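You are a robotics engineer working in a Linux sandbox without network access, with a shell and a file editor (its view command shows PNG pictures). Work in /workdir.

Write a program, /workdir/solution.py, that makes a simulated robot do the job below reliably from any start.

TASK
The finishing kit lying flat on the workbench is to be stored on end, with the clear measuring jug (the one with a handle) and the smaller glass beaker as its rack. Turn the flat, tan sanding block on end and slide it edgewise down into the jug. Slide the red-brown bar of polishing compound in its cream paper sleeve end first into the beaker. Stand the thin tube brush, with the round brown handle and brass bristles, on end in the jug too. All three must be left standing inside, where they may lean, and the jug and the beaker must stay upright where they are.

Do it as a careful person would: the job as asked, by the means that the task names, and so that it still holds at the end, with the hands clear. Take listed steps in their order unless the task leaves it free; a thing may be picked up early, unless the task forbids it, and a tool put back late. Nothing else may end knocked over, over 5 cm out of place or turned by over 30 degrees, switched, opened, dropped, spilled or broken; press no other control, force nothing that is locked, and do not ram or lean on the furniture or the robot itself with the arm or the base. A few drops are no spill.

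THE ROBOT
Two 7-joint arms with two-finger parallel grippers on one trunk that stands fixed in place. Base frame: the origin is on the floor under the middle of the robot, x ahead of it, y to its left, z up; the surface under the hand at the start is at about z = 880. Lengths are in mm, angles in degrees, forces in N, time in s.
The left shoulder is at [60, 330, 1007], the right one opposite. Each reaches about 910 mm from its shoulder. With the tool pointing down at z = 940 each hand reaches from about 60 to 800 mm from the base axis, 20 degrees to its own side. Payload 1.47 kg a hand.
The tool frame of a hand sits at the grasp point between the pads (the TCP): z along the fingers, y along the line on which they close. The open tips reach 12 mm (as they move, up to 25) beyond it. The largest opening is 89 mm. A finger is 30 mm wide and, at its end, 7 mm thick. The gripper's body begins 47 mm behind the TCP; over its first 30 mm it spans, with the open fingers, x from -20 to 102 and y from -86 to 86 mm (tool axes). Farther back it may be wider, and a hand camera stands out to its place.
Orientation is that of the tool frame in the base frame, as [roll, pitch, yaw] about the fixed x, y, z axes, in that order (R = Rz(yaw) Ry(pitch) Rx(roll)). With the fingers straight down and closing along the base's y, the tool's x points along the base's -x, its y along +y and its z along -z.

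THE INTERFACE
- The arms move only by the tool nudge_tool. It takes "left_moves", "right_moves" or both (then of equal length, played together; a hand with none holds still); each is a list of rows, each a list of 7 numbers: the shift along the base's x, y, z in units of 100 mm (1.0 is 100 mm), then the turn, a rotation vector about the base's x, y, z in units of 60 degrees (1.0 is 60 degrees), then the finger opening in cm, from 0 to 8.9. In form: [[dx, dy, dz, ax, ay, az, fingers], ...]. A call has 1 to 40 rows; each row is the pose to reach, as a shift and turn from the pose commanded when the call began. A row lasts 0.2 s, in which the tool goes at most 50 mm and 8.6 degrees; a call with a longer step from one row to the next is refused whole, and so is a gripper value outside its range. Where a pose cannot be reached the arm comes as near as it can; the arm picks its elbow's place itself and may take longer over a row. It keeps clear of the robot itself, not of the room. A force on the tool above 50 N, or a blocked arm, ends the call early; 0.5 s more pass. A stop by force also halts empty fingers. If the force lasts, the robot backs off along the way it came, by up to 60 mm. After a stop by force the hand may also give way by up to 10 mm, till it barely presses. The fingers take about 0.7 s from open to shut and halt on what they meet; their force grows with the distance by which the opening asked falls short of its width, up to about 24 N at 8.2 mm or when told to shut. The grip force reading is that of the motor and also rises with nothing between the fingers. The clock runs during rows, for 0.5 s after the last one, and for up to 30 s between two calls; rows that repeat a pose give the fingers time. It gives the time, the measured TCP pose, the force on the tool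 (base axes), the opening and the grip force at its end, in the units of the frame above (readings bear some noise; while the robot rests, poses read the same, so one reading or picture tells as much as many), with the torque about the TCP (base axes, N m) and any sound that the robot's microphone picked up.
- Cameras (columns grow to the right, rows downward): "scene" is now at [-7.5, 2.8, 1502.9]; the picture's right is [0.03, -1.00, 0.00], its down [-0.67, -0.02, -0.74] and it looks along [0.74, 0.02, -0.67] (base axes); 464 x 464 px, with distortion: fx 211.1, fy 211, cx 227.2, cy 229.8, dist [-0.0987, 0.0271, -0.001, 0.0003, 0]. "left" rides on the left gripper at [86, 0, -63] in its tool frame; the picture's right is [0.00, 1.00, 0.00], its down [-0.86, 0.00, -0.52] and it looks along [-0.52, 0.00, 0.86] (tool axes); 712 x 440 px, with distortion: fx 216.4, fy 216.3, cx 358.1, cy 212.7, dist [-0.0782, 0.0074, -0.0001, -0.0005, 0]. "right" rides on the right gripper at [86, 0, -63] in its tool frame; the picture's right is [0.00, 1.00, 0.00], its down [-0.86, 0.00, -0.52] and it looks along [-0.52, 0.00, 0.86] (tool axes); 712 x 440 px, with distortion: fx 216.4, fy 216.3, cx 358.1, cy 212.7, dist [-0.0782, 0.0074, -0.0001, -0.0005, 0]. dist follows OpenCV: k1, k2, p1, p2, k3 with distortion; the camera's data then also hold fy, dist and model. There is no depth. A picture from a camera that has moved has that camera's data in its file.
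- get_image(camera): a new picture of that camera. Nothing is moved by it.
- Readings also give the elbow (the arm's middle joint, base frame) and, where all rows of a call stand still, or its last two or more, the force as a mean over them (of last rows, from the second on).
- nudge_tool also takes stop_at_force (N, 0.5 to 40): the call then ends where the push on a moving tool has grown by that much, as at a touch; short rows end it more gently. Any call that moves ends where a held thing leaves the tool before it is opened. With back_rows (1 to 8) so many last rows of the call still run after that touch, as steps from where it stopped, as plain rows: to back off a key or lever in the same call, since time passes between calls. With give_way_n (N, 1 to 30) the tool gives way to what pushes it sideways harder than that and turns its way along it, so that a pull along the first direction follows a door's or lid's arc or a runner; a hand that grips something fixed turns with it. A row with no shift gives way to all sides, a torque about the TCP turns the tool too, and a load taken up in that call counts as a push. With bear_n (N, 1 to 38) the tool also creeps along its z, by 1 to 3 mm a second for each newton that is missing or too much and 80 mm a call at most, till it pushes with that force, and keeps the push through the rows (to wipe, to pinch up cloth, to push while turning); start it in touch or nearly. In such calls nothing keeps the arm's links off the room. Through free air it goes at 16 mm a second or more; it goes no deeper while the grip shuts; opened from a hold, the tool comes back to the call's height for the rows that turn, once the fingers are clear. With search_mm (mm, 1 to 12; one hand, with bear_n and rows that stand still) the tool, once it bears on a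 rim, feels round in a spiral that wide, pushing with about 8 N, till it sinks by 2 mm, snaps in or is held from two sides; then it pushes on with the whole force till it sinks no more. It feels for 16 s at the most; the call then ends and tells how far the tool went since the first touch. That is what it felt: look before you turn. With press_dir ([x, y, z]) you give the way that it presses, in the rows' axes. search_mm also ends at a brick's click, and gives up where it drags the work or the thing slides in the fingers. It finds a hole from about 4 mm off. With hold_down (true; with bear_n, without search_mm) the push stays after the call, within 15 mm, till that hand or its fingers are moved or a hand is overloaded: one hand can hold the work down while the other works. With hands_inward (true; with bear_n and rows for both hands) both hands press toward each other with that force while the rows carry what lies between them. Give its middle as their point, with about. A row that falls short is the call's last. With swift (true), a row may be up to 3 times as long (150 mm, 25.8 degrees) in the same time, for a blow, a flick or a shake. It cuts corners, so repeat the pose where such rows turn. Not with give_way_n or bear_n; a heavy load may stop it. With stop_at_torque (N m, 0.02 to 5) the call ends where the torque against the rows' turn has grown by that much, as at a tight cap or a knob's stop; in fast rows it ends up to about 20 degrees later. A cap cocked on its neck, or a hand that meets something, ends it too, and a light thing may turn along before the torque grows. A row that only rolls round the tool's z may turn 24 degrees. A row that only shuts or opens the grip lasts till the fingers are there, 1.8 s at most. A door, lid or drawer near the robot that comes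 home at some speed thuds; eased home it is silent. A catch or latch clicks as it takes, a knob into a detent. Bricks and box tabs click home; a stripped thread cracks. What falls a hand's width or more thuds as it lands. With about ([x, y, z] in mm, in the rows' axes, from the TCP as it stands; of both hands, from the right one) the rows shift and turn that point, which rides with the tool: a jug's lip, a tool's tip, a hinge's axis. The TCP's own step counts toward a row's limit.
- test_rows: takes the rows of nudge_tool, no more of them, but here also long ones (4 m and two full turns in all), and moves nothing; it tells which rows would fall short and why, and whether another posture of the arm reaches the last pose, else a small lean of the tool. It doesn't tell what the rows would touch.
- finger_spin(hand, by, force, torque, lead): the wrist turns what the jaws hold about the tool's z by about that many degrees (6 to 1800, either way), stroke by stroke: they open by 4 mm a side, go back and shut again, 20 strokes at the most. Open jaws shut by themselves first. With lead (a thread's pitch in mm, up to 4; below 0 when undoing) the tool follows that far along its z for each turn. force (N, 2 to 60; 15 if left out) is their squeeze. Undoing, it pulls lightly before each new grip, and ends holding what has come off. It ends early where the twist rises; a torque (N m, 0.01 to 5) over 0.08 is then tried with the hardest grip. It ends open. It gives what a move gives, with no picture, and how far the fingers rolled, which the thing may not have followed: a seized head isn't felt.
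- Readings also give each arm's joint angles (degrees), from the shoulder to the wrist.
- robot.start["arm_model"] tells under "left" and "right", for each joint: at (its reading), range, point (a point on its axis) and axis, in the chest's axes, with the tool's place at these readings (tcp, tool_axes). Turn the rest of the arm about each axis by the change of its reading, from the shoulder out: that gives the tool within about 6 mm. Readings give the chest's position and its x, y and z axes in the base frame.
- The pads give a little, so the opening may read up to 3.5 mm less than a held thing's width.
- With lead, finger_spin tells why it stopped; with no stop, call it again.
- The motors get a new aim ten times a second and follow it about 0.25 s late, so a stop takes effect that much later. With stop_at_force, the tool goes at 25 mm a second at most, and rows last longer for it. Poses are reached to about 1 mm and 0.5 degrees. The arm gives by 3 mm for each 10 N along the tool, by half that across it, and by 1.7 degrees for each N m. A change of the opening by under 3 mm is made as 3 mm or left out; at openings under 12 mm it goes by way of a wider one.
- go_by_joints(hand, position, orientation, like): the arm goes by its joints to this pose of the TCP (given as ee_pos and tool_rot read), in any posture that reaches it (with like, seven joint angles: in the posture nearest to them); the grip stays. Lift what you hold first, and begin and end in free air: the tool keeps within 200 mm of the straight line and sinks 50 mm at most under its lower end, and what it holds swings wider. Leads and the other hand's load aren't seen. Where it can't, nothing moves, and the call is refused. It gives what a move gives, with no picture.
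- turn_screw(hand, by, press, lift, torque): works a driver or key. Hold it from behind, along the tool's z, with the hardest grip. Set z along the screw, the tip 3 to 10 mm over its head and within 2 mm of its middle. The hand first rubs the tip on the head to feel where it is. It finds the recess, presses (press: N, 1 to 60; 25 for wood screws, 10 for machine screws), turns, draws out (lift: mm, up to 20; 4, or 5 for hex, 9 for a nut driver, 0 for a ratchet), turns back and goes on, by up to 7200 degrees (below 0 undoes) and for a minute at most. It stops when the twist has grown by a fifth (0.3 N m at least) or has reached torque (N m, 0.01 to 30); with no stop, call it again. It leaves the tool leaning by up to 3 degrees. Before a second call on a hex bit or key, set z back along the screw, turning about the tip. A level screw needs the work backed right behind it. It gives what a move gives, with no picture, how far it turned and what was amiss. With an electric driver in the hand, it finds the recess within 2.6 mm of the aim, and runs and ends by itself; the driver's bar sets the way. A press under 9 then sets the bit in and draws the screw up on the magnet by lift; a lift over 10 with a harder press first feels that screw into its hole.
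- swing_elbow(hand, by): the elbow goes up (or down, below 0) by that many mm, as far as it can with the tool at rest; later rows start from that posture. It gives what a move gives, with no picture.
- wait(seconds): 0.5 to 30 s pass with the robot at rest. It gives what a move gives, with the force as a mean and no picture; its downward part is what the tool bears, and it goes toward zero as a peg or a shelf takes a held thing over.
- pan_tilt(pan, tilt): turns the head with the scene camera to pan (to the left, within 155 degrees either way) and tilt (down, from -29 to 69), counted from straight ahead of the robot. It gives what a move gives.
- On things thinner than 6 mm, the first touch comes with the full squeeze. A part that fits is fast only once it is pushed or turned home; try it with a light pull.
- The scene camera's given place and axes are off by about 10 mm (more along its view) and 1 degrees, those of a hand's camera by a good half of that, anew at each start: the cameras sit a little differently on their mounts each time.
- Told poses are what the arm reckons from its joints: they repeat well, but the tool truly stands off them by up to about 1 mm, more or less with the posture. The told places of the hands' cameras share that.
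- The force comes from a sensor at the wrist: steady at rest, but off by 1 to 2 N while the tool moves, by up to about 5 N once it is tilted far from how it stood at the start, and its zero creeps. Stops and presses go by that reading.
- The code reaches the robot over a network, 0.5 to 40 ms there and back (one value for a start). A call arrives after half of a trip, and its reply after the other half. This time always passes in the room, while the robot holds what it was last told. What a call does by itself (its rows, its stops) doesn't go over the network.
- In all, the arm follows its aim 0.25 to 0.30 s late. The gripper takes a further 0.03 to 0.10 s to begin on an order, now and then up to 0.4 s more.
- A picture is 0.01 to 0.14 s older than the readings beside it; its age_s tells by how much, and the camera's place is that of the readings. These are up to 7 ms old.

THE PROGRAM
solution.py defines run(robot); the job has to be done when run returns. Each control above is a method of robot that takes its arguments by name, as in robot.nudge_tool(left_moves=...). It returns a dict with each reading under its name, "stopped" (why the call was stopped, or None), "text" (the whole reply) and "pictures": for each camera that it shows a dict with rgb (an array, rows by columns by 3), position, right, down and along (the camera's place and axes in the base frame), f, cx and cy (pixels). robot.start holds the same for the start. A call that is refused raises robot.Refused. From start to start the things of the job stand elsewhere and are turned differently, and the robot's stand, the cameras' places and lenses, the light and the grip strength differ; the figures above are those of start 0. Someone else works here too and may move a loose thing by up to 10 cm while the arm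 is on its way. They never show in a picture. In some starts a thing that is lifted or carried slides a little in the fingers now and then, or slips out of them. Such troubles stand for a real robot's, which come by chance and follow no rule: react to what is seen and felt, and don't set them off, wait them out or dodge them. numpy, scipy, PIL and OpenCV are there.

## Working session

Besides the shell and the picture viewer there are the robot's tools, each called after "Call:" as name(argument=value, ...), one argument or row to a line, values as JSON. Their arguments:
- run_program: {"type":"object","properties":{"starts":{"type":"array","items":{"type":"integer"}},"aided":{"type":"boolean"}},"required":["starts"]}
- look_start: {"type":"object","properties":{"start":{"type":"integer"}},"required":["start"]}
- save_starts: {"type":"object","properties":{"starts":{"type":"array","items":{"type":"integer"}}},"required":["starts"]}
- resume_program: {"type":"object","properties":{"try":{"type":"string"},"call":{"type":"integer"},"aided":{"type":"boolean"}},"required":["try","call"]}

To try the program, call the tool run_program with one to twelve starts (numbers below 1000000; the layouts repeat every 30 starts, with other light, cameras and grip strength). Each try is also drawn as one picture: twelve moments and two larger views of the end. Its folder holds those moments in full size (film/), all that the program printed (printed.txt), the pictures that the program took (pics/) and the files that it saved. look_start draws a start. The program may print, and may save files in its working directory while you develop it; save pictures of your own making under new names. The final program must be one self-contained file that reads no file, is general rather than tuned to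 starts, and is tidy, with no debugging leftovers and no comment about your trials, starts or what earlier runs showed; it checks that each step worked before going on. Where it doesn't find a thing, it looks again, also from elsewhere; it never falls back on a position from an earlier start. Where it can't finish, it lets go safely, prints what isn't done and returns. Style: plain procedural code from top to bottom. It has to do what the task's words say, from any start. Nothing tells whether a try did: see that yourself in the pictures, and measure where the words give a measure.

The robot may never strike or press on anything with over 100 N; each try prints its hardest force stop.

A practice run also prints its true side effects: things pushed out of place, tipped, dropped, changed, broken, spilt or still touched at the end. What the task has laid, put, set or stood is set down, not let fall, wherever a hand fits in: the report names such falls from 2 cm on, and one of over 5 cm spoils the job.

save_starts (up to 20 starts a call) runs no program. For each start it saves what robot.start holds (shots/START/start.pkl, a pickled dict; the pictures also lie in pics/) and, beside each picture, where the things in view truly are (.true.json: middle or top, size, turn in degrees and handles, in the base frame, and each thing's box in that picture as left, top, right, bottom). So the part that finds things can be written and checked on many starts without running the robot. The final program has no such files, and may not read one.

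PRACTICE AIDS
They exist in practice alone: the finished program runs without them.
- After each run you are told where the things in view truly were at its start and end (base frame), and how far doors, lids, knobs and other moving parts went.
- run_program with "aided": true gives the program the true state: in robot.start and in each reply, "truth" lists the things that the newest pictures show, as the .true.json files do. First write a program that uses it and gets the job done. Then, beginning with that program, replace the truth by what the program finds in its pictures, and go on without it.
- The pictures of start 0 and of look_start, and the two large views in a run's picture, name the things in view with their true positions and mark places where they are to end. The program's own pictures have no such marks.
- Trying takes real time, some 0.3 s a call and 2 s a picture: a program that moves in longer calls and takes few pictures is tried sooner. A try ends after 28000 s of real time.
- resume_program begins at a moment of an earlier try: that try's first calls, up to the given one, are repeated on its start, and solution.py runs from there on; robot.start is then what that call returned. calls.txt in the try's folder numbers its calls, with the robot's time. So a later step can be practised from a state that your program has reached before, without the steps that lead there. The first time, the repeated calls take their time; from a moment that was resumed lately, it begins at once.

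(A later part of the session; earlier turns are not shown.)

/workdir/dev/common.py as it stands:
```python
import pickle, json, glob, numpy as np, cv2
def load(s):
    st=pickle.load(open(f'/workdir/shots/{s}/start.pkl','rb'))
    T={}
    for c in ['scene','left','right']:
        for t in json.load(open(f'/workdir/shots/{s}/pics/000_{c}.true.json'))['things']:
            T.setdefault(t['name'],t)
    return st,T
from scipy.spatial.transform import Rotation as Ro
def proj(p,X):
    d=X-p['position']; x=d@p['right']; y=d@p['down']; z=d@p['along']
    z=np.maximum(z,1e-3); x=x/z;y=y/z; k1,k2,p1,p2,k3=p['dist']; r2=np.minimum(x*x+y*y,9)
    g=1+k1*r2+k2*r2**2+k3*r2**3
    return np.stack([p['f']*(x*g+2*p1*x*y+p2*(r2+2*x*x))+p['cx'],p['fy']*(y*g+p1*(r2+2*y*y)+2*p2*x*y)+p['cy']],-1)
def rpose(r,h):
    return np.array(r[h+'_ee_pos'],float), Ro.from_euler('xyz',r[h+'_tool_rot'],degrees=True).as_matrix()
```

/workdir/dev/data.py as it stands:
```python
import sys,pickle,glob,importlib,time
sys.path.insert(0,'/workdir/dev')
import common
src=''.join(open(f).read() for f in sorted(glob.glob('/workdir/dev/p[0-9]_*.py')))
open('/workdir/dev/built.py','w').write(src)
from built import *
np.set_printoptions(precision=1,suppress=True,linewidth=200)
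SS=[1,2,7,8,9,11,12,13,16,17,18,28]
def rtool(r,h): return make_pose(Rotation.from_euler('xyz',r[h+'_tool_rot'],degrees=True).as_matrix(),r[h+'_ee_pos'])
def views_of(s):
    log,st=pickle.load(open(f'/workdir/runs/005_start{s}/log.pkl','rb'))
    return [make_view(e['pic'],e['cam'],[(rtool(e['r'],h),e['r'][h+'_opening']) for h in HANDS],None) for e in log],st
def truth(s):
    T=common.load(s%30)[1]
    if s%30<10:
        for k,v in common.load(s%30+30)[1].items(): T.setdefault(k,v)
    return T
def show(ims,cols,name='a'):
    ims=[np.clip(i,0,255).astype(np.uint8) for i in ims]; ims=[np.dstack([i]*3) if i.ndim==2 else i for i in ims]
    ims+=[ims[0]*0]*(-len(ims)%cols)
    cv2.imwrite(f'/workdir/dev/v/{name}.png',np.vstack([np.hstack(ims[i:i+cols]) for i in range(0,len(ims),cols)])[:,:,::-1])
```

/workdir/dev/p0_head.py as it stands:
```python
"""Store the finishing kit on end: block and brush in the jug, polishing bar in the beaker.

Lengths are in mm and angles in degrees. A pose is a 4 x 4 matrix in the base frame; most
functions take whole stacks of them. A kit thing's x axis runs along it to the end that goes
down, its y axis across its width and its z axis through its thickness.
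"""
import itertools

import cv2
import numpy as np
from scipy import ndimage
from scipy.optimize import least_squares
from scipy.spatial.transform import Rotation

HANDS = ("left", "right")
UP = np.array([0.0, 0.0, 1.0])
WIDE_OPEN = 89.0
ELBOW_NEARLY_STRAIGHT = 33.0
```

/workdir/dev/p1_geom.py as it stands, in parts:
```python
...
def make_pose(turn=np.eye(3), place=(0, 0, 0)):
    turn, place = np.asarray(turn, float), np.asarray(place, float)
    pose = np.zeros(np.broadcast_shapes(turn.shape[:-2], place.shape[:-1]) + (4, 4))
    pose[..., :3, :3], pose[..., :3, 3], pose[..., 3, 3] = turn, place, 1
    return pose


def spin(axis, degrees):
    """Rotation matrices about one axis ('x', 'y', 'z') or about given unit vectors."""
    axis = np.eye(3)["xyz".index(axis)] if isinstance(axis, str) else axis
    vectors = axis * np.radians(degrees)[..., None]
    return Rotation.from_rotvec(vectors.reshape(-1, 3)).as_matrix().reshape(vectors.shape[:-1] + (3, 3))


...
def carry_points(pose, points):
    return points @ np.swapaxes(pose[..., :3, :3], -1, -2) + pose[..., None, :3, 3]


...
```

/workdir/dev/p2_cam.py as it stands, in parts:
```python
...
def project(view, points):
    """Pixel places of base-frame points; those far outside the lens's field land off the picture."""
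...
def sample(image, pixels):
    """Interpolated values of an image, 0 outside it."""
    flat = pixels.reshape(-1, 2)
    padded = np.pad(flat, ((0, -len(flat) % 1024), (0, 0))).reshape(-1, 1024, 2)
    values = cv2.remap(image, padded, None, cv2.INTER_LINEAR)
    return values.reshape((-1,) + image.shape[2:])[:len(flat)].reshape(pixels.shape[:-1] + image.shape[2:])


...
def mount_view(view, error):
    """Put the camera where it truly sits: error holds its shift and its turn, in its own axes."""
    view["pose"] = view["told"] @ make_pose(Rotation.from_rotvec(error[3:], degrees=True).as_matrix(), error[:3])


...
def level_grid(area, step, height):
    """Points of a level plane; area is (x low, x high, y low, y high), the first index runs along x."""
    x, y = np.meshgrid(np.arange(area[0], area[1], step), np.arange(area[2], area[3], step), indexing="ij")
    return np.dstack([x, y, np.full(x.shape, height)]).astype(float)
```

View /workdir/dev/v/a.png

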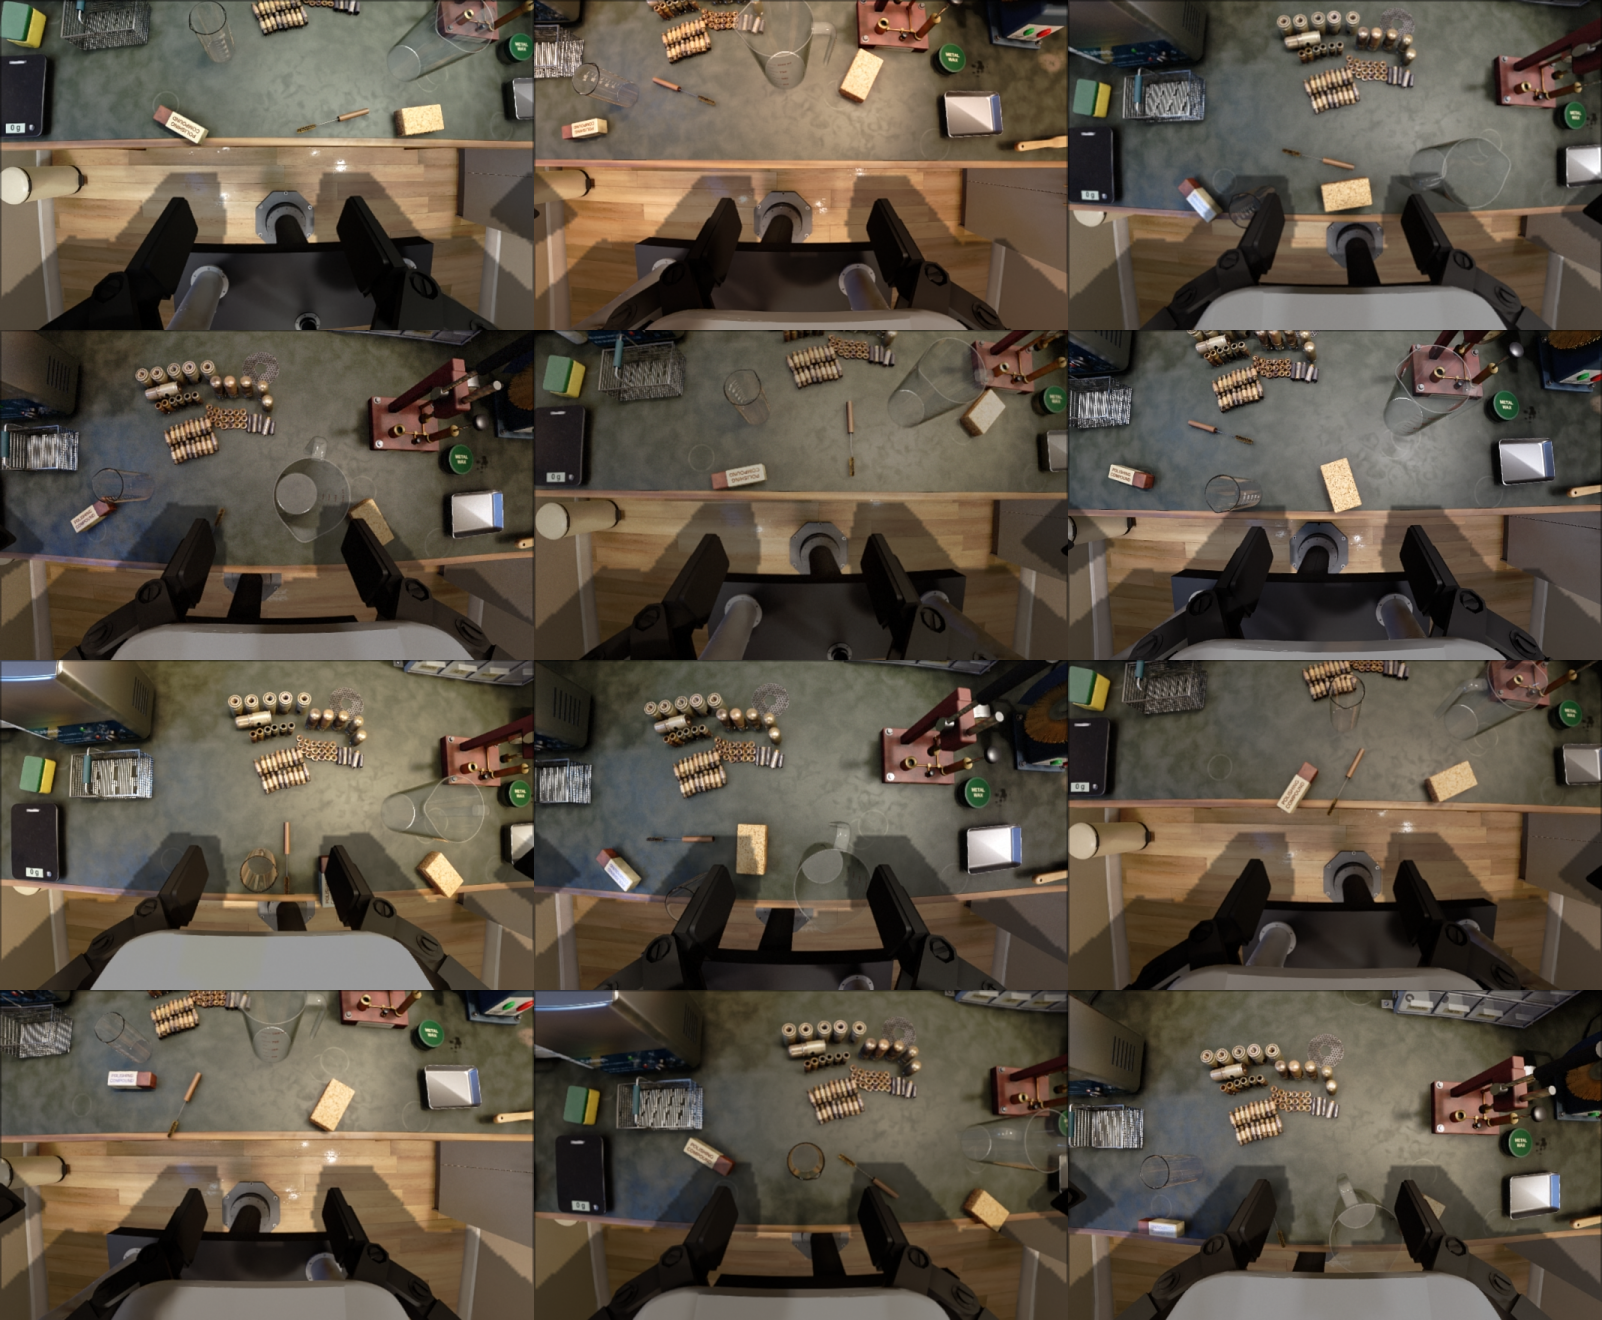

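```bash
cd /workdir/dev; cat >> p0_head.py <<'E'
NOMINAL_BENCH = 880.0
WORK_AREA = (330.0, 950.0, -620.0, 620.0)
E
cat >> p2_cam.py <<'E'


def mat_colour(views):
    """The middle colour of the bench top as one camera sees it."""
    points = level_grid((480, 800, -400, 450), 8, NOMINAL_BENCH)
    seen = []
    for view in views:
        pixels = project(view, points)
        seen.append(sample(view["rgb"], pixels)[sample(view["sight"], pixels) > 0.9])
    return np.median(np.concatenate(seen), 0)


def add_colours(view, mat):
    """Lightness, redness and yellowness against the mat, and the mask of the bare mat."""
    red, green, blue = cv2.split(np.log((view["rgb"] + 12) / (mat + 12)).astype(np.float32))
    view["tones"] = np.dstack([(red + 2 * green + blue) / 4, red - green, green - blue])
    light, redness, yellowness = cv2.split(cv2.GaussianBlur(view["tones"], (0, 0), 1.0))
    rough = cv2.morphologyEx(light, cv2.MORPH_GRADIENT, np.ones((3, 3)))
    view["bare"] = ((light > -0.85) & (light < 0.42) & (redness < 0.075) & (redness > -0.2)
                    & (yellowness < 0.22) & (rough < 0.16) & (view["sight"] > 0.9)).astype(np.float32)


def mat_matches(views, bench, search):
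    """Pixel pairs that show the same patch of the mat in two views."""
    step, half = 2.0, 17
    points = level_grid(WORK_AREA, step, bench)
    layers = []
    for view in views:
        pixels = project(view, points)
        bare = (sample(cv2.erode(view["bare"], np.ones((3, 3))), pixels) > 0.9).astype(np.float32)
        light = sample(view["tones"], pixels)[..., 0] * bare
        fine, broad = (cv2.GaussianBlur(light, (0, 0), s) / (cv2.GaussianBlur(bare, (0, 0), s) + 1e-3) for s in (1.2, 5))
        layers.append((np.clip(fine - broad, -0.06, 0.06) * bare, cv2.blur(bare, (2 * half + 1,) * 2) > 0.85))
    span, found = half + search, []
    for a, b in itertools.combinations(range(len(views)), 2):
        for i, j in itertools.product(range(span, points.shape[0] - span, 24), range(span, points.shape[1] - span, 24)):
            if not (layers[a][1][i, j] and layers[b][1][i, j]):
                continue
            fit = cv2.matchTemplate(layers[b][0][i - span:i + span + 1, j - span:j + span + 1],
                                    layers[a][0][i - half:i + half + 1, j - half:j + half + 1], cv2.TM_CCOEFF_NORMED)
            u, v = np.unravel_index(fit.argmax(), fit.shape)
            if fit[u, v] > 0.55 and 0 < u < 2 * search and 0 < v < 2 * search:
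                peak = [k + (c[2] - c[0]) / (2 * (2 * c[1] - c[0] - c[2]) + 1e-9)
                        for k, c in ((u, fit[u - 1:u + 2, v]), (v, fit[u, v - 1:v + 2]))]
                found.append([a, b, *points[i, j], *(points[i, j] + np.r_[(np.array(peak) - search) * step, 0])])
    found = np.reshape(found, (-1, 8))
    index, places = found[:, :2].astype(int), found[:, 2:].reshape(-1, 2, 3)
    poses = np.array([view["pose"] for view in views])[index]
    return index, np.einsum("nki,nkij->nkj", places - poses[..., :3, 3], poses[..., :3, :3])


def calibrate(views):
    """Find both hand cameras' mounting errors and the bench's height so that the mat lines up in all views."""
    guess, spread = np.zeros(13), np.array([4, 4, 4, 0.6, 0.6, 0.6] * 2 + [3.0])

    def mounted(values):
        for view in views:
            mount_view(view, values[:12].reshape(2, 6)[HANDS.index(view["hand"])])
        return np.array([view["pose"] for view in views])

    def mismatch(values):
        poses = mounted(values)[index]
        ways = np.einsum("nkij,nkj->nki", poses[..., :3, :3], rays)
        hits = poses[..., :2, 3] + ways[..., :2] * (NOMINAL_BENCH + values[12] - poses[..., 2:3, 3]) / ways[..., 2:]
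        return np.r_[(hits[:, 0] - hits[:, 1]).ravel(), values / spread]

    for search in (12, 3):
        index, rays = mat_matches(views, NOMINAL_BENCH + guess[12], search)
        guess = least_squares(mismatch, guess, loss="cauchy", f_scale=search / 4, x_scale=spread).x
        mounted(guess)
    print("calibration", len(index), np.median(np.abs(mismatch(guess))).round(2), guess.round(1))  # DEV
    return dict(zip(HANDS, guess[:12].reshape(2, 6))), NOMINAL_BENCH + guess[12]
E
cat >> data.py <<'E'
def prep(s,keep=None):
    V,st=views_of(s)
    if keep is not None: V=[V[i] for i in keep]
    for h in HANDS:
        m=mat_colour([v for v in V if v['hand']==h])
        for v in V:
            if v['hand']==h: add_colours(v,m)
    return V,st
E
python3 - <<'E'
from data import *
o=[]
for k,s in enumerate(SS):
    V,st=prep(s); t=time.time(); err,b=calibrate(V)
    pickle.dump((err,b),open(f'/workdir/dev/v/cal{s}.pkl','wb'))
    v=V[6+k%4]; im=v['rgb'].copy(); im[v['bare']>0]*=[.5,1.2,1.8]
    if k<6: o.append(cv2.resize(im,None,fx=.75,fy=.75,interpolation=cv2.INTER_AREA))
print(time.time()-t)
show(o,3)
E
```

```text
calibration 1933 0.54 [ 2.   3.7 13.3 -0.2  0.4  0.2  3.   3.4  1.1  0.1  0.  -0.3 -0.3]
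calibration 1777 0.44 [-7.9  1.7  9.2  0.3  0.2  0.1 -0.8  0.2  1.2 -0.3  0.2 -0.2 -0.6]
calibration 1801 0.72 [-3.   0.2 -7.2 -0.5 -0.  -0.5  3.6  3.7 -2.6 -0.3  0.  -0.4 -0.9]
calibration 1618 0.43 [-0.9  2.5 -0.8  0.8  0.1  0.6 -5.6  7.1  1.5  0.1 -0.4 -0.  -0.4]
calibration 1804 0.66 [ 6.3 -2.3  7.5 -0.1  0.3 -0.1  7.2  6.1  3.3 -0.4  0.4 -0.4  0.1]
calibration 2319 0.43 [ 6.6 -2.5 12.8  0.   0.7  0.   1.7  2.5  2.4  0.1  0.   0.5 -0.7]
calibration 2213 0.42 [ 3.5  6.5 -7.8  0.3 -0.2  0.1  2.   2.5 -5.5  0.4 -0.   0.3  0.3]
calibration 1904 0.8 [ 2.9  8.3  7.2  0.2 -0.3  0.2  2.  -1.7  6.3 -0.1 -0.1 -0.   0.8]
calibration 1845 0.55 [ 4.3 -1.6  0.5 -0.   0.1 -0.4 -0.2  2.6  0.3  0.3 -0.4 -0.  -0.8]
calibration 1892 0.54 [ 6.7  5.3 -1.  -0.   0.2 -0.2  4.4 -3.  -9.5 -0.3  0.   0.2 -1.8]
calibration 1905 0.62 [ 4.6 -1.6 -4.1 -0.6  0.2 -0.  -4.3  1.1 -0.5 -0.  -0.5  0.5  0.1]
calibration 2389 0.67 [-1.4  3.1  3.1 -0.4  0.2  0.1  1.6  6.  -5.9  0.3  0.1 -0.2  0.7]
1.9037902355194092
```

View /workdir/dev/v/a.png

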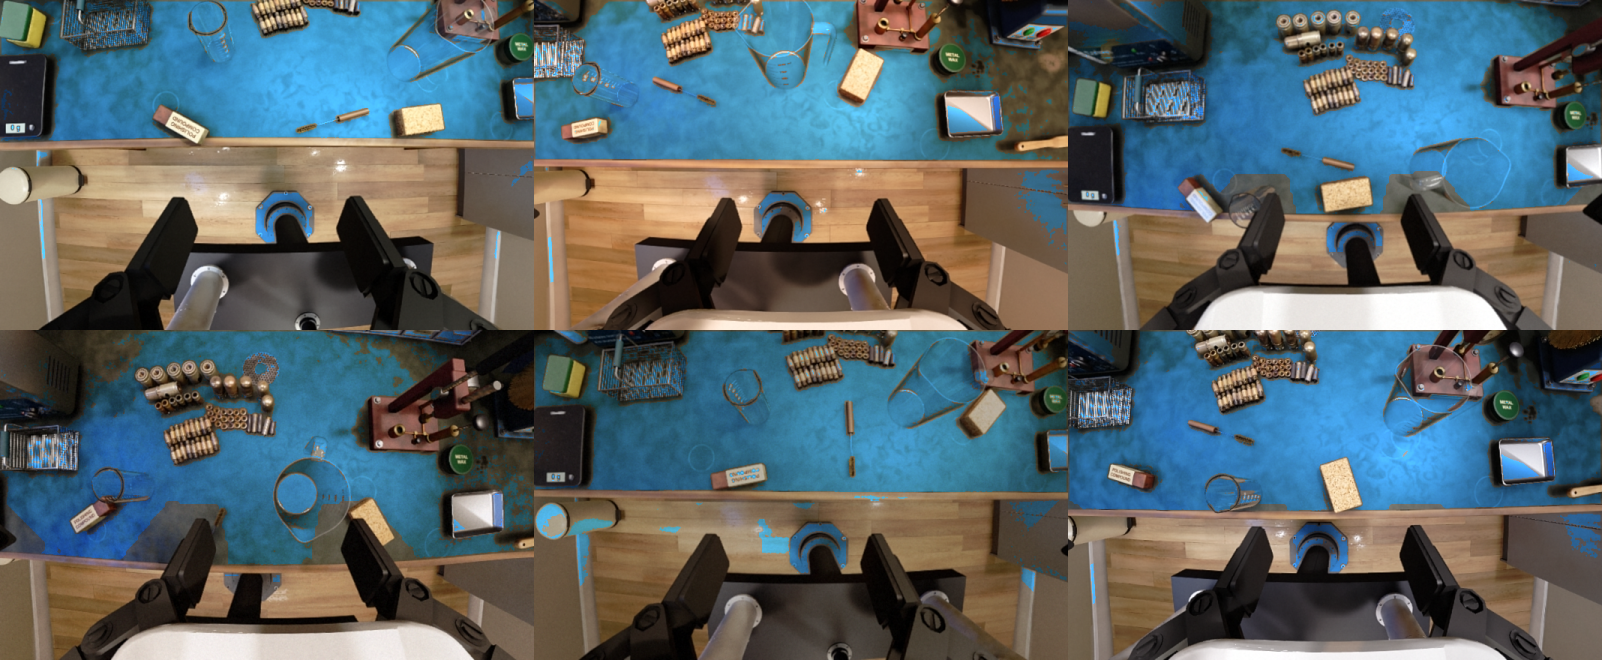

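```bash
cd /workdir/dev; cat >> data.py <<'E'
def calprep(s,keep=None):
    V,st=prep(s,keep); err,b=pickle.load(open(f'/workdir/dev/v/cal{s}.pkl','rb'))
    for v in V: mount_view(v,err[v['hand']])
    return V,st,b
E
python3 - <<'E'
from data import *
import warnings; warnings.simplefilter('ignore')
acc={}
for s in SS:
    V,st,b=calprep(s); T=truth(s)
    for key,n,z in [('block','sanding block',30),('bar','bar of polishing compound',26),('brush','brass tube brush',7),('jugrim','jug',145),('jugbase','jug',3),('bkrim','beaker',95),('bkbase','beaker',3),('jugh','jug',125)]:
        t=T[n]; c=t.get('centre',t.get('top'))
        G=level_grid((-100,100,-125,125) if 'jug' in key else (-100,100,-125,125),.5,0)
        G=G[...,[1,0,2]]*[1,-1,1]
        P=carry_points(make_pose(spin('z',t['yaw']),[c[0],c[1],b+z]),G.reshape(-1,3)).reshape(G.shape)
        L=[]
        for v in V[2:]:
            px=project(v,P); im=sample(v['rgb'],px); ok=sample(v['sight'],px)>.9
            if key[:2] in('ju','bk'):
                g=im.mean(2); im=np.dstack([np.minimum(np.abs(cv2.GaussianBlur(g,(0,0),1.5)-cv2.GaussianBlur(g,(0,0),4)),4)*80]*3)
            im[~ok]=np.nan; L.append(im)
        acc.setdefault(key,[]).append(np.nanmedian(L,0))
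o=[]
for k,a in acc.items():
    im=np.nan_to_num(np.nanmean(a,0)).clip(0,255).astype(np.uint8).copy()
    for t in range(-120,121,10):
        cv2.line(im,(250+2*t,195),(250+2*t,205 if t%50 else 215),(0,255,0))
    for t in range(-90,91,10): cv2.line(im,(245,200+2*t),(255 if t%50 else 265,200+2*t),(0,255,0))
    o.append(im)
show(o,3)
E
```

```text
Traceback (most recent call last):
  File "<stdin>", line 7, in <module>
KeyError: 'beaker'
```

View /workdir/dev/v/a.png

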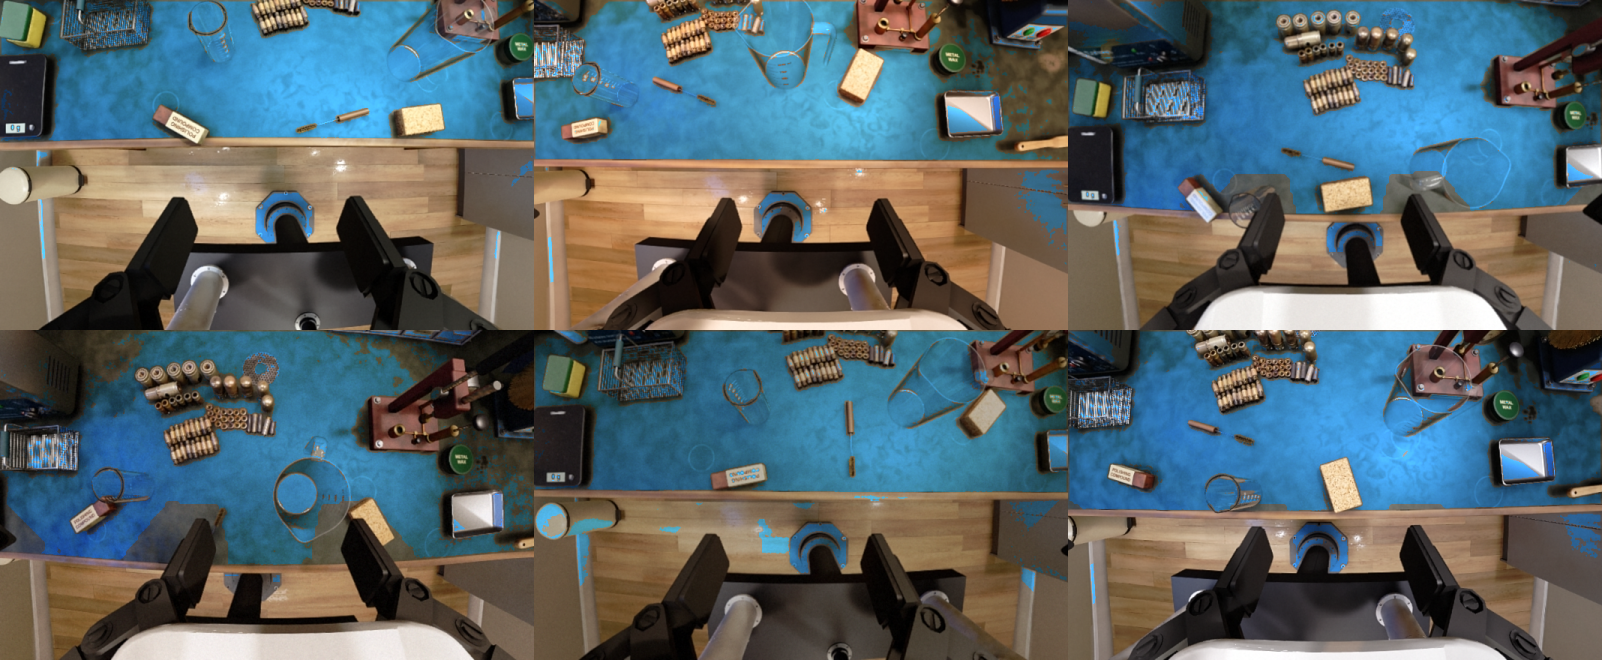

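```bash
cd /workdir/dev; python3 - <<'E'
s=open('data.py').read()
s=s.replace("    return T\n","""    if 'beaker' not in T:
        t=T['lab beaker']; T['beaker']=dict(top=list(np.array(t['centre'])+spin('z',t['yaw'])[:,0]*2),yaw=t['yaw'])
    if 'jug' not in T:
        t=T['measuring jug']; T['jug']=dict(top=list(np.array(t['centre'])-spin('z',t['yaw'])[:,0]*14.5),yaw=t['yaw'])
    return T
""")
open('data.py','w').write(s)
E
python3 - <<'E'
from data import *
import warnings; warnings.simplefilter('ignore')
acc={}
for s in SS:
    V,st,b=calprep(s); T=truth(s)
    for key,n,z in [('block','sanding block',30),('bar','bar of polishing compound',26),('brush','brass tube brush',7),('jugrim','jug',145),('jugbase','jug',3),('jugh','jug',125),('bkrim','beaker',95),('bkbase','beaker',3)]:
        t=T[n]; c=t.get('centre',t.get('top'))
        G=level_grid((-80,80,-125,125),.5,0)
        G=G[...,[1,0,2]]*[1,-1,1]
        P=carry_points(make_pose(spin('z',t['yaw']),[c[0],c[1],b+z]),G.reshape(-1,3)).reshape(G.shape)
        L=[]
        for v in V[2:]:
            px=project(v,P); im=sample(v['rgb'],px); ok=sample(v['sight'],px)>.9
            if key[:2] in('ju','bk'):
                g=im.mean(2); im=np.dstack([np.minimum(np.abs(cv2.GaussianBlur(g,(0,0),1.5)-cv2.GaussianBlur(g,(0,0),4)),4)*80]*3)
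            im[~ok]=np.nan; L.append(im)
        acc.setdefault(key,[]).append(np.nanmedian(L,0))
o=[]
for k,a in acc.items():
    im=np.nan_to_num(np.nanmean(a,0)).clip(0,255).astype(np.uint8).copy()
    for t in range(-120,121,10):
        cv2.line(im,(250+2*t,155),(250+2*t,165 if t%50 else 175),(0,255,0))
    for t in range(-70,71,10): cv2.line(im,(245,160+2*t),(255 if t%50 else 265,160+2*t),(0,255,0))
    o.append(im)
show(o,3)
E
```

```text
(no output)
```

View /workdir/dev/v/a.png

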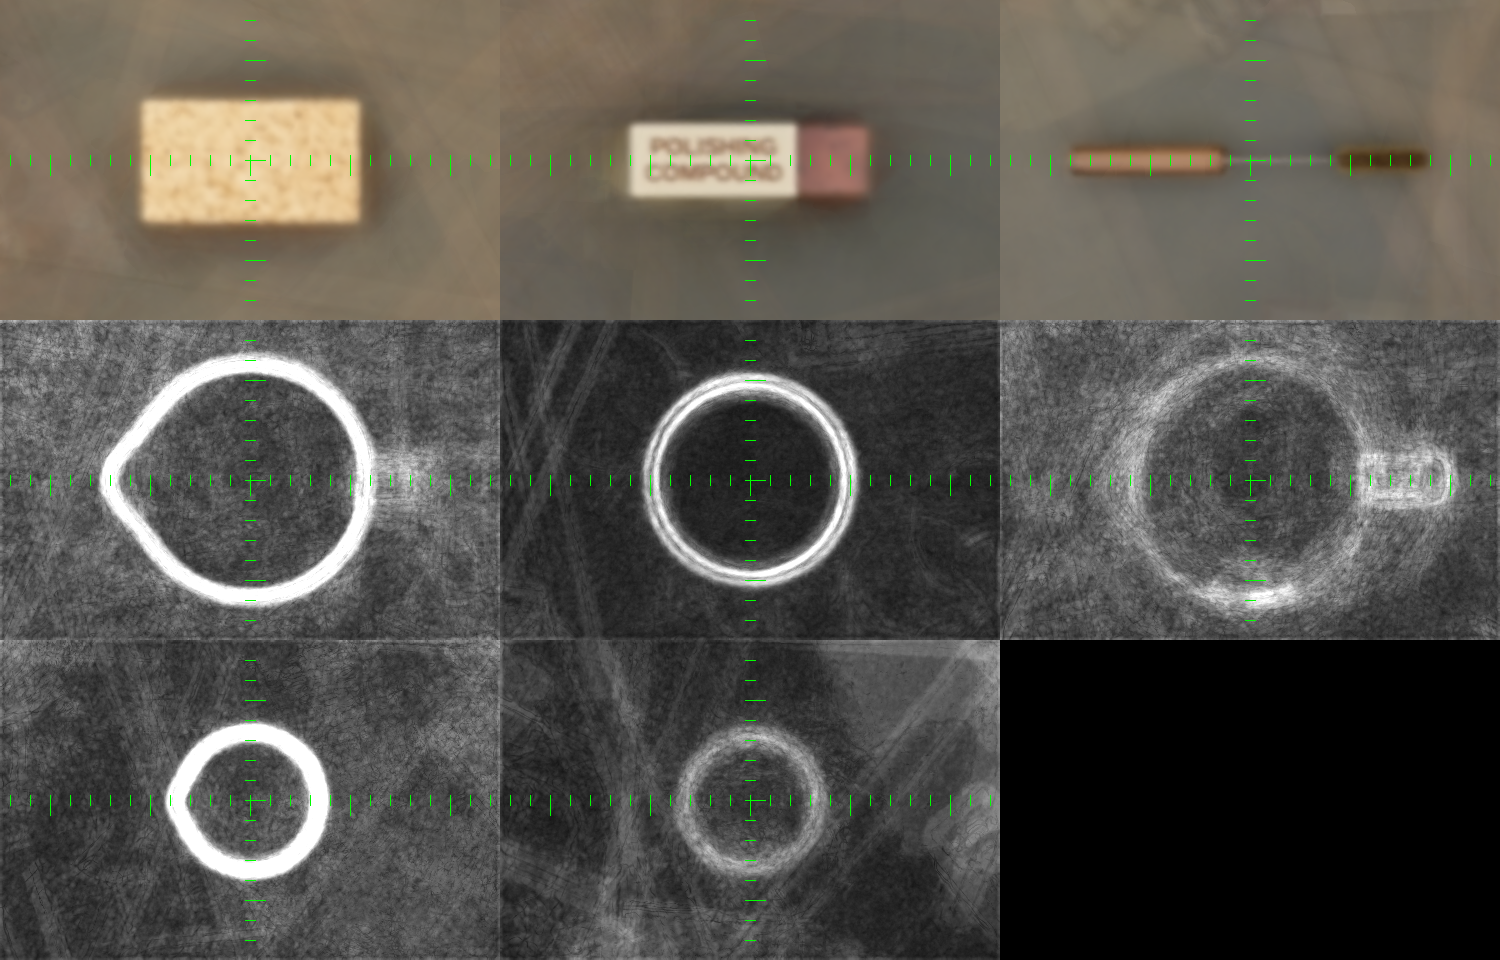

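```bash
cd /workdir/dev
cat >> p0_head.py <<'E'

# Parts are boxes (low corner, high corner, tone); a tone is lightness, redness and yellowness against the mat.
KIT = {
    "block": dict(title="sanding block", size=(110, 62, 30), rack="jug", round=False,
                  parts=[((-55, -31, -12), (55, 31, 15), (0.55, 0.10, 0.18)),
                         ((-55, -31, -15), (55, 31, -12), (-0.10, 0.35, 0.20))]),
    "bar": dict(title="bar of polishing compound", size=(120, 36, 26), rack="beaker", round=False,
                parts=[((-60, -18, -13), (-24, 18, 13), (0.05, 0.28, 0.02)),
                       ((-24, -18, -13), (60, 18, 13), (0.48, 0.05, 0.07))]),
    "brush": dict(title="tube brush", size=(177, 14, 14), rack="jug", round=True,
                  parts=[((-88.5, -7, -7), (-13, 7, 7), (0.05, 0.25, 0.17)),
                         ((44, -5, -5), (88.5, 5, 5), (-0.50, 0.25, 0.35))]),
}
# A vessel's x axis points away from its spout, which on the jug is toward the handle.
VESSELS = {
    "jug": dict(height=145.0, rim=58.5, base=49.0, floor=4.0, spout=12.5, handle=((55, -13, 20), (102, 13, 132))),
    "beaker": dict(height=95.0, rim=34.3, base=33.5, floor=4.0, spout=4.0, handle=None),
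}
TONE_WEIGHTS = np.array([1.0, 3.0, 1.5], np.float32)
E
cat > p3_find.py <<'E'


# ---------------------------------------------------------------- finding things

def line_directions(image):
    """The doubled angle of the local line direction as a vector, of length 1 on a clear line."""
    dx, dy = (cv2.Sobel(cv2.GaussianBlur(image, (0, 0), 0.7), cv2.CV_32F, *order) / 8 for order in ((0, 1), (1, 0)))
    xx, yy, xy = (cv2.GaussianBlur(product, (0, 0), 1.3) for product in (dx * dx, dy * dy, dx * dy))
    return np.dstack([xx - yy, 2 * xy]) / (xx + yy + 1e-4)[..., None]


def best_peaks(score, count, apart):
    peaks = np.argwhere(score == ndimage.maximum_filter(score, apart))
    return peaks[np.argsort(-score[tuple(peaks.T)])[:count]]


def outline(name, pose, view):
    """Points and directions along the lines of a thing that a view should show, in the thing's frame."""
    if name in VESSELS:
        vessel, around = VESSELS[name], np.radians(np.arange(0, 361, 5))
        radius = vessel["rim"] + vessel["spout"] * np.maximum(0, 1 - np.abs(around - np.pi) / 0.7) ** 1.6
        ring = np.c_[radius * np.cos(around), radius * np.sin(around), np.full(len(around), vessel["height"])]
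        return (ring[1:] + ring[:-1]) / 2, np.diff(ring, axis=0)
    eye, lines = (np.linalg.inv(pose) @ view["pose"])[:3, 3], []
    if KIT[name]["round"]:
        across = np.array([0, -eye[2], eye[1]]) / np.hypot(eye[1], eye[2])
        for low, high, _ in KIT[name]["parts"]:
            corners = [np.array([x, 0, 0]) + across * high[1] * side
                       for x, side in ((low[0], 1), (high[0], 1), (high[0], -1), (low[0], -1))]
            lines += list(zip(corners, corners[1:] + corners[:1]))
    else:
        half = np.array(KIT[name]["size"]) / 2
        for axis, signs in itertools.product(range(3), itertools.product((-1, 1), repeat=2)):
            middle = np.insert(signs, axis, 0) * half
            if np.any(np.sign(middle) * eye > half):
                lines.append((middle - np.eye(3)[axis] * half, middle + np.eye(3)[axis] * half))
    points, ways = [], []
    for start, end in lines:
        count = max(5, int(np.linalg.norm(end - start) / 9))
        points += [start + (end - start) * share for share in (np.arange(count) + 1) / (count + 1)]
        ways += [(end - start) / np.linalg.norm(end - start)] * count
    return np.array(points), np.array(ways)


def outline_scores(name, poses, views, blur=1.0):
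    """How well the pictures show a thing at each of some nearby poses (0 to 1), and in how many views' worth."""
    total, seen = np.zeros(len(poses)), 1e-6
    for view in views:
        points, ways = outline(name, poses[0], view)
        first = carry_points(poses[0], points)
        pixels = project(view, first)
        shown = sample(view["sight"], pixels) > 0.9
        if shown.mean() < 0.2:
            continue
        along = (project(view, first + ways @ poses[0, :3, :3].T * 0.2) - pixels)[shown]
        normal = along[:, ::-1] * np.float32([1, -1]) / (np.linalg.norm(along, axis=1, keepdims=True) + 1e-6)
        pixels = project(view, carry_points(poses, points[shown]))
        image = cv2.GaussianBlur(view["tones"], (0, 0), 0.7 * blur)
        if name in VESSELS:
            one, middle, other = (sample(image[..., 0], pixels + normal * side * (1.2 + blur)) for side in (-1, 0, 1))
            contrast = 4 * np.maximum(0, np.abs(middle - (one + other) / 2) - 0.25 * np.abs(one - other))
        else:
            one, other = (sample(image, pixels + normal * side * 1.3 * blur) for side in (-1, 1))
            contrast = np.linalg.norm((one - other) * TONE_WEIGHTS, axis=-1)
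        total += np.sum(contrast / (contrast + 0.3), 1) / len(points)
        seen += shown.mean()
    return total / seen, seen


def fit_outline(name, pose, views, frame, span):
    """Slide a thing in the x-y plane of a frame and turn it about that frame's z till it fits the pictures.

    span is the search's reach: mm along x, mm along y, degrees. Returns the pose and its score.
    """
    steps = np.array(sorted(itertools.product(np.linspace(-1, 1, 9), repeat=3), key=np.linalg.norm))
    for shrink, blur in ((1.0, 1.6), (0.35, 1.0), (0.12, 1.0)):
        moves = steps * span * shrink
        changes = frame @ make_pose(spin("z", moves[:, 2]), moves * [1, 1, 0]) @ np.linalg.inv(frame)
        scores, seen = outline_scores(name, changes @ pose, views, blur)
        best = np.argmax(scores - 0.002 * np.linalg.norm(steps, axis=1))
        pose, frame = changes[best] @ pose, changes[best] @ frame
    return pose, scores[best] * min(1.0, seen / 0.4)


def fit_on_bench(name, pose, views, span):
    return fit_outline(name, pose, views, make_pose(place=pose[:3, 3]), np.array(span, float))


def find_vessel(name, views, bench, area=WORK_AREA):
    """Look for the rim as a ring at its own height, where only a real rim lines up in all views."""
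    vessel, step = VESSELS[name], 1.5
    points = level_grid(area, step, bench + vessel["height"])
    field, seen = 0, 0
    for view in views:
        pixels = project(view, points)
        sight = cv2.erode(sample(view["sight"], pixels), np.ones((5, 5)))
        field, seen = field + line_directions(sample(view["tones"][..., 0], pixels)) * sight[..., None], seen + sight
    x, y = np.mgrid[-45:46, -45:46] * step
    ring, doubled = np.exp(-(np.hypot(x, y) - vessel["rim"]) ** 2 / 4), 2 * np.arctan2(y, x)
    ring /= ring.sum()
    score = sum(cv2.filter2D(field[..., k], -1, ring * wave(doubled)) for k, wave in enumerate((np.cos, np.sin)))
    score /= cv2.filter2D(seen, -1, ring) + 0.15 * len(views)
    fits = []
    for i, j in best_peaks(score, 3, 21):
        poses = make_pose(spin("z", np.arange(0, 360, 15)), points[i, j] - UP * vessel["height"])
        start = max(poses, key=lambda pose: outline_scores(name, pose[None], views)[0][0])
        pose, fit = fit_on_bench(name, start, views, (4, 4, 12))
        fits.append((pose, min(fit, score[i, j])))
    print(name, [round(float(f[1]), 2) for f in fits], np.round([score[i, j] for i, j in best_peaks(score, 3, 21)], 2).tolist())  # DEV
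    return max(fits, key=lambda fit: fit[1])


def resting_turns(name):
    """The ways in which a thing can rest on the bench, lying flat first."""
    if KIT[name]["round"]:
        return [np.eye(3)]
    return [np.eye(3), spin("x", 90), spin("x", 180), spin("y", 90), spin("y", -90)]


def top_height(name, turn):
    return np.abs(turn[2]) @ KIT[name]["size"]


def top_look(name, turn, step):
    """The tones of a resting thing seen from straight above, and the mask of it with some mat around it."""
    flat = level_grid((-100, 101, -100, 101), step, 0)
    tones, heights = np.zeros(flat.shape, np.float32), np.full(flat.shape[:2], -np.inf)
    for low, high, tone in KIT[name]["parts"]:
        local = flat @ turn
        spread = np.abs(turn[2]) > 0.5
        inside = np.all(((local >= low) & (local <= high)) | spread, -1)
        top = max(turn[2] @ low, turn[2] @ high)
        tones[inside & (top > heights)] = tone
        heights[inside] = np.maximum(heights[inside], top)
    near = ndimage.distance_transform_edt(np.isinf(heights)) * step < 11
    return cv2.GaussianBlur(tones * TONE_WEIGHTS, (0, 0), 0.8), near.astype(np.float32)


def top_picture(views, points):
    """The middle tones over all views of a level plane: what lies in that plane comes out sharp."""
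    layers = []
    for view in views:
        pixels = project(view, points)
        layers.append(np.where(sample(view["sight"], pixels)[..., None] > 0.9, sample(view["tones"], pixels), np.nan))
    layers = np.sort(layers, axis=0)
    count = np.sum(~np.isnan(layers), 0, keepdims=True)
    middle = sum(np.take_along_axis(layers, index, 0)[0] for index in ((count - 1) // 2, count // 2)) / 2
    return np.nan_to_num(middle) * TONE_WEIGHTS


def find_thing(name, views, bench, turn, area=WORK_AREA):
    """Look for a kit thing that rests in the given way, by its colours and then by its outline."""
    step, headings = 2.5, np.arange(0, 360, 7.5)
    points = level_grid(area, step, bench + top_height(name, turn) * (0.5 if KIT[name]["round"] else 1))
    picture = top_picture(views, points)
    planes = cv2.split(picture)
    power = np.sum(picture ** 2, -1)
    scores = []
    for heading in headings:
        look, near = top_look(name, spin("z", heading) @ turn, step)
        look = (look - look[near > 0].mean(0)) * near[..., None]
        match = sum(cv2.filter2D(plane, -1, look[..., k]) for k, plane in enumerate(planes))
        means = sum(cv2.filter2D(plane, -1, near) ** 2 for plane in planes) / near.sum()
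        scores.append(2 * match / (cv2.filter2D(power, -1, near) - means + np.sum(look ** 2)))
    scores, fits = np.array(scores), []
    for i, j in best_peaks(scores.max(0), 2, 15):
        start = make_pose(spin("z", headings[scores[:, i, j].argmax()]) @ turn,
                          np.r_[points[i, j, :2], bench + top_height(name, turn) / 2])
        pose, fit = fit_on_bench(name, start, views, (6, 6, 6))
        fits.append((pose, float(scores[:, i, j].max()), fit))
    print(name, [np.round(f[1:], 2).tolist() for f in fits])  # DEV
    pose, colours, fit = max(fits, key=lambda found: found[1] + found[2])
    return pose, np.sqrt(max(colours, 0) * fit)
E
cat >> data.py <<'E'
NAMES=dict(block='sanding block',bar='bar of polishing compound',brush='brass tube brush',jug='jug',beaker='beaker')
def tpose(T,n):
    t=T[NAMES[n]]; c=np.array(t.get('centre',t.get('top')),float)
    if n in VESSELS: c[2]=880
    return make_pose(spin('z',t['yaw']+180*(n=='bar')),c)
def perr(P,Q,n):
    a=np.degrees(np.arctan2(P[1,0],P[0,0])-np.arctan2(Q[1,0],Q[0,0])); m=180 if n=='block' else 360
    return np.r_[(P-Q)[:2,3],(a+m/2)%m-m/2]
E
python3 - <<'E' | paste - - - - - - | sed 's/\t/ /g'
from data import *
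for s in SS:
    V,st,b=calprep(s); T=truth(s); t=time.time(); out=[]
    for n in NAMES:
        P,sc=find_vessel(n,V,b) if n in VESSELS else find_thing(n,V,b,np.eye(3))
        out.append(perr(P,tpose(T,n),n))
    print(s,round(time.time()-t),*out)
E
```

```text
block [[0.7, 0.65], [0.56, 0.26]] bar [[0.74, 0.66], [0.56, 0.36]] brush [[0.84, 0.66], [0.59, 0.49]] jug [0.54, 0.19, 0.16] [0.5400000214576721, 0.1899999976158142, 0.1599999964237213] beaker [0.63, 0.14, 0.17] [0.6299999952316284, 0.1899999976158142, 0.17000000178813934] 1 8 [-1.   0.5 -0.5] [-1.  -0.   0.5] [-0.7  0.5  0.7] [-0.8 -0.   0.1] [  -2.     0.3 -179.6]
block [[0.45, 0.63], [0.44, 0.35]] bar [[0.67, 0.68], [0.57, 0.34]] brush [[0.85, 0.65], [0.57, 0.34]] jug [0.51, 0.15, 0.14] [0.5099999904632568, 0.15000000596046448, 0.14000000059604645] beaker [0.56, 0.2, 0.19] [0.6100000143051147, 0.20000000298023224, 0.1899999976158142] 2 8 [-0.5  1.5 -0. ] [ 0.5 -0.5 -0.5] [-0.5  0.5 -0.5] [ 0.  -0.6  0.4] [  0.1  -0.9 145.2]
block [[0.69, 0.67], [0.5, 0.22]] bar [[0.66, 0.65], [0.57, 0.41]] brush [[0.79, 0.64], [0.51, 0.34]] jug [0.46, 0.14, 0.15] [0.5699999928474426, 0.1599999964237213, 0.15000000596046448] beaker [0.56, 0.17, 0.18] [0.5600000023841858, 0.18000000715255737, 0.18000000715255737] 7 8 [-0.5 -0.   0. ] [ 0.5 -0.5 -1. ] [-0.5  1.   0.5] [ 0.1 -0.7  0.6] [ 0.  -0.6 52. ]
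block [[0.64, 0.66], [0.49, 0.45]] bar [[0.62, 0.72], [0.56, 0.23]] brush [[0.65, 0.69], [0.53, 0.34]] jug [0.53, 0.16, 0.15] [0.5299999713897705, 0.1599999964237213, 0.15000000596046448] beaker [0.67, 0.06, 0.17] [0.6700000166893005, 0.1899999976158142, 0.17000000178813934] 8 8 [-1.   0.9  0. ] [-0.1 -0.3 -0.2] [-0.6  0.2  0.1] [-0.4 -0.5 -0.4] [ -0.4   0.  131.2]
block [[0.47, 0.33], [0.46, 0.36]] bar [[0.75, 0.62], [0.61, 0.24]] brush [[0.69, 0.57], [0.44, 0.45]] jug [0.34, 0.16, 0.14] [0.49000000953674316, 0.1599999964237213, 0.15000000596046448] beaker [0.53, 0.2, 0.18] [0.6000000238418579, 0.20000000298023224, 0.18000000715255737] 9 8 [261.2 864.1 -72. ] [-0.5 -1.  -0.5] [ 0. -1.  0.] [  -0.6   -0.9 -179.5] [  -1.    -1.5 -139. ]
block [[0.76, 0.66], [0.52, 0.31]] bar [[0.63, 0.7], [0.54, 0.43]] brush [[0.64, 0.67], [0.57, 0.36]] jug [0.49, 0.17, 0.16] [0.49000000953674316, 0.17000000178813934, 0.1599999964237213] beaker [0.58, 0.17, 0.17] [0.5799999833106995, 0.17000000178813934, 0.17000000178813934] 11 8 [ 1. -0.  0.] [ 1.2 -3.2  0.8] [1.9 1.  0. ] [ 0.8 -1.4  1. ] [  1.   -0.6 -75.4]
block [[0.42, 0.35], [0.41, 0.29]] bar [[0.66, 0.66], [0.58, 0.27]] brush [[0.73, 0.62], [0.43, 0.43]] jug [0.57, 0.18, 0.17] [0.5799999833106995, 0.1899999976158142, 0.17000000178813934] beaker [0.66, 0.2, 0.17] [0.6700000166893005, 0.20000000298023224, 0.17000000178813934] 12 8 [  94.6 -279.1   47.5] [ 1.  -0.  -0.5] [1.5 0.2 0.2] [ 1.1 -0.7 -1.1] [ 1.   0.1 12. ]
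block [[0.79, 0.64], [0.52, 0.33]] bar [[0.76, 0.67], [0.6, 0.24]] brush [[0.77, 0.65], [0.5, 0.43]] jug [0.45, 0.16, 0.15] [0.5400000214576721, 0.1599999964237213, 0.15000000596046448] beaker [0.58, 0.18, 0.17] [0.5899999737739563, 0.18000000715255737, 0.18000000715255737] 13 8 [-0.5 -0.   0.4] [-0.5  0.   0.5] [-0.9  1.2  0.3] [-0.1 -0.4  1.1] [  -0.9   -1.4 -127. ]
block [[0.68, 0.65], [0.43, 0.33]] bar [[0.61, 0.66], [0.55, 0.42]] brush [[0.61, 0.67], [0.54, 0.39]] jug [0.53, 0.18, 0.17] [0.5299999713897705, 0.18000000715255737, 0.17000000178813934] beaker [0.57, 0.19, 0.18] [0.6200000047683716, 0.20000000298023224, 0.18000000715255737] 16 8 [-0.1  0.5  0. ] [-0.1 -0.  -0.5] [0.5 0.  0. ] [-0.7 -0.2 -0.1] [  -1.2    0.  -128.9]
block [[0.56, 0.64], [0.48, 0.34]] bar [[0.73, 0.69], [0.55, 0.42]] brush [[0.56, 0.67], [0.5, 0.4]] jug [0.5, 0.19, 0.12] [0.5, 0.1899999976158142, 0.15000000596046448] beaker [0.61, 0.14, 0.2] [0.6299999952316284, 0.20000000298023224, 0.20000000298023224] 17 8 [-0.1  0.   0.5] [ 0.  -0.5  0. ] [ 1.  -0.6  0.3] [ 0.5 -1.5  1. ] [ -0.4  -0.  147.5]
block [[0.51, 0.65], [0.49, 0.47]] bar [[0.6, 0.71], [0.56, 0.21]] brush [[0.77, 0.65], [0.53, 0.36]] jug [0.5, 0.17, 0.17] [0.5299999713897705, 0.17000000178813934, 0.17000000178813934] beaker [0.64, 0.18, 0.08] [0.6600000262260437, 0.18000000715255737, 0.17000000178813934] 18 8 [-0.5 -1.   0. ] [ 1.  -0.5  0.5] [ 0.  -1.   0.5] [ 0.2 -2.3 -1.8] [ 0.2 -0.1 -1.9]
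block [[0.45, 0.6], [0.43, 0.35]] bar [[0.79, 0.67], [0.59, 0.29]] brush [[0.68, 0.63], [0.5, 0.41]] jug [0.48, 0.2, 0.16] [0.5699999928474426, 0.20000000298023224, 0.1599999964237213] beaker [0.6, 0.16, 0.15] [0.6299999952316284, 0.2199999988079071, 0.1899999976158142] 28 8 [-1.   2.  -0.1] [ 0.5 -0.5  0.5] [1.  0.5 0. ] [-0.3 -0.2 -2.4] [ -0.6  -0.5 127.1]
```

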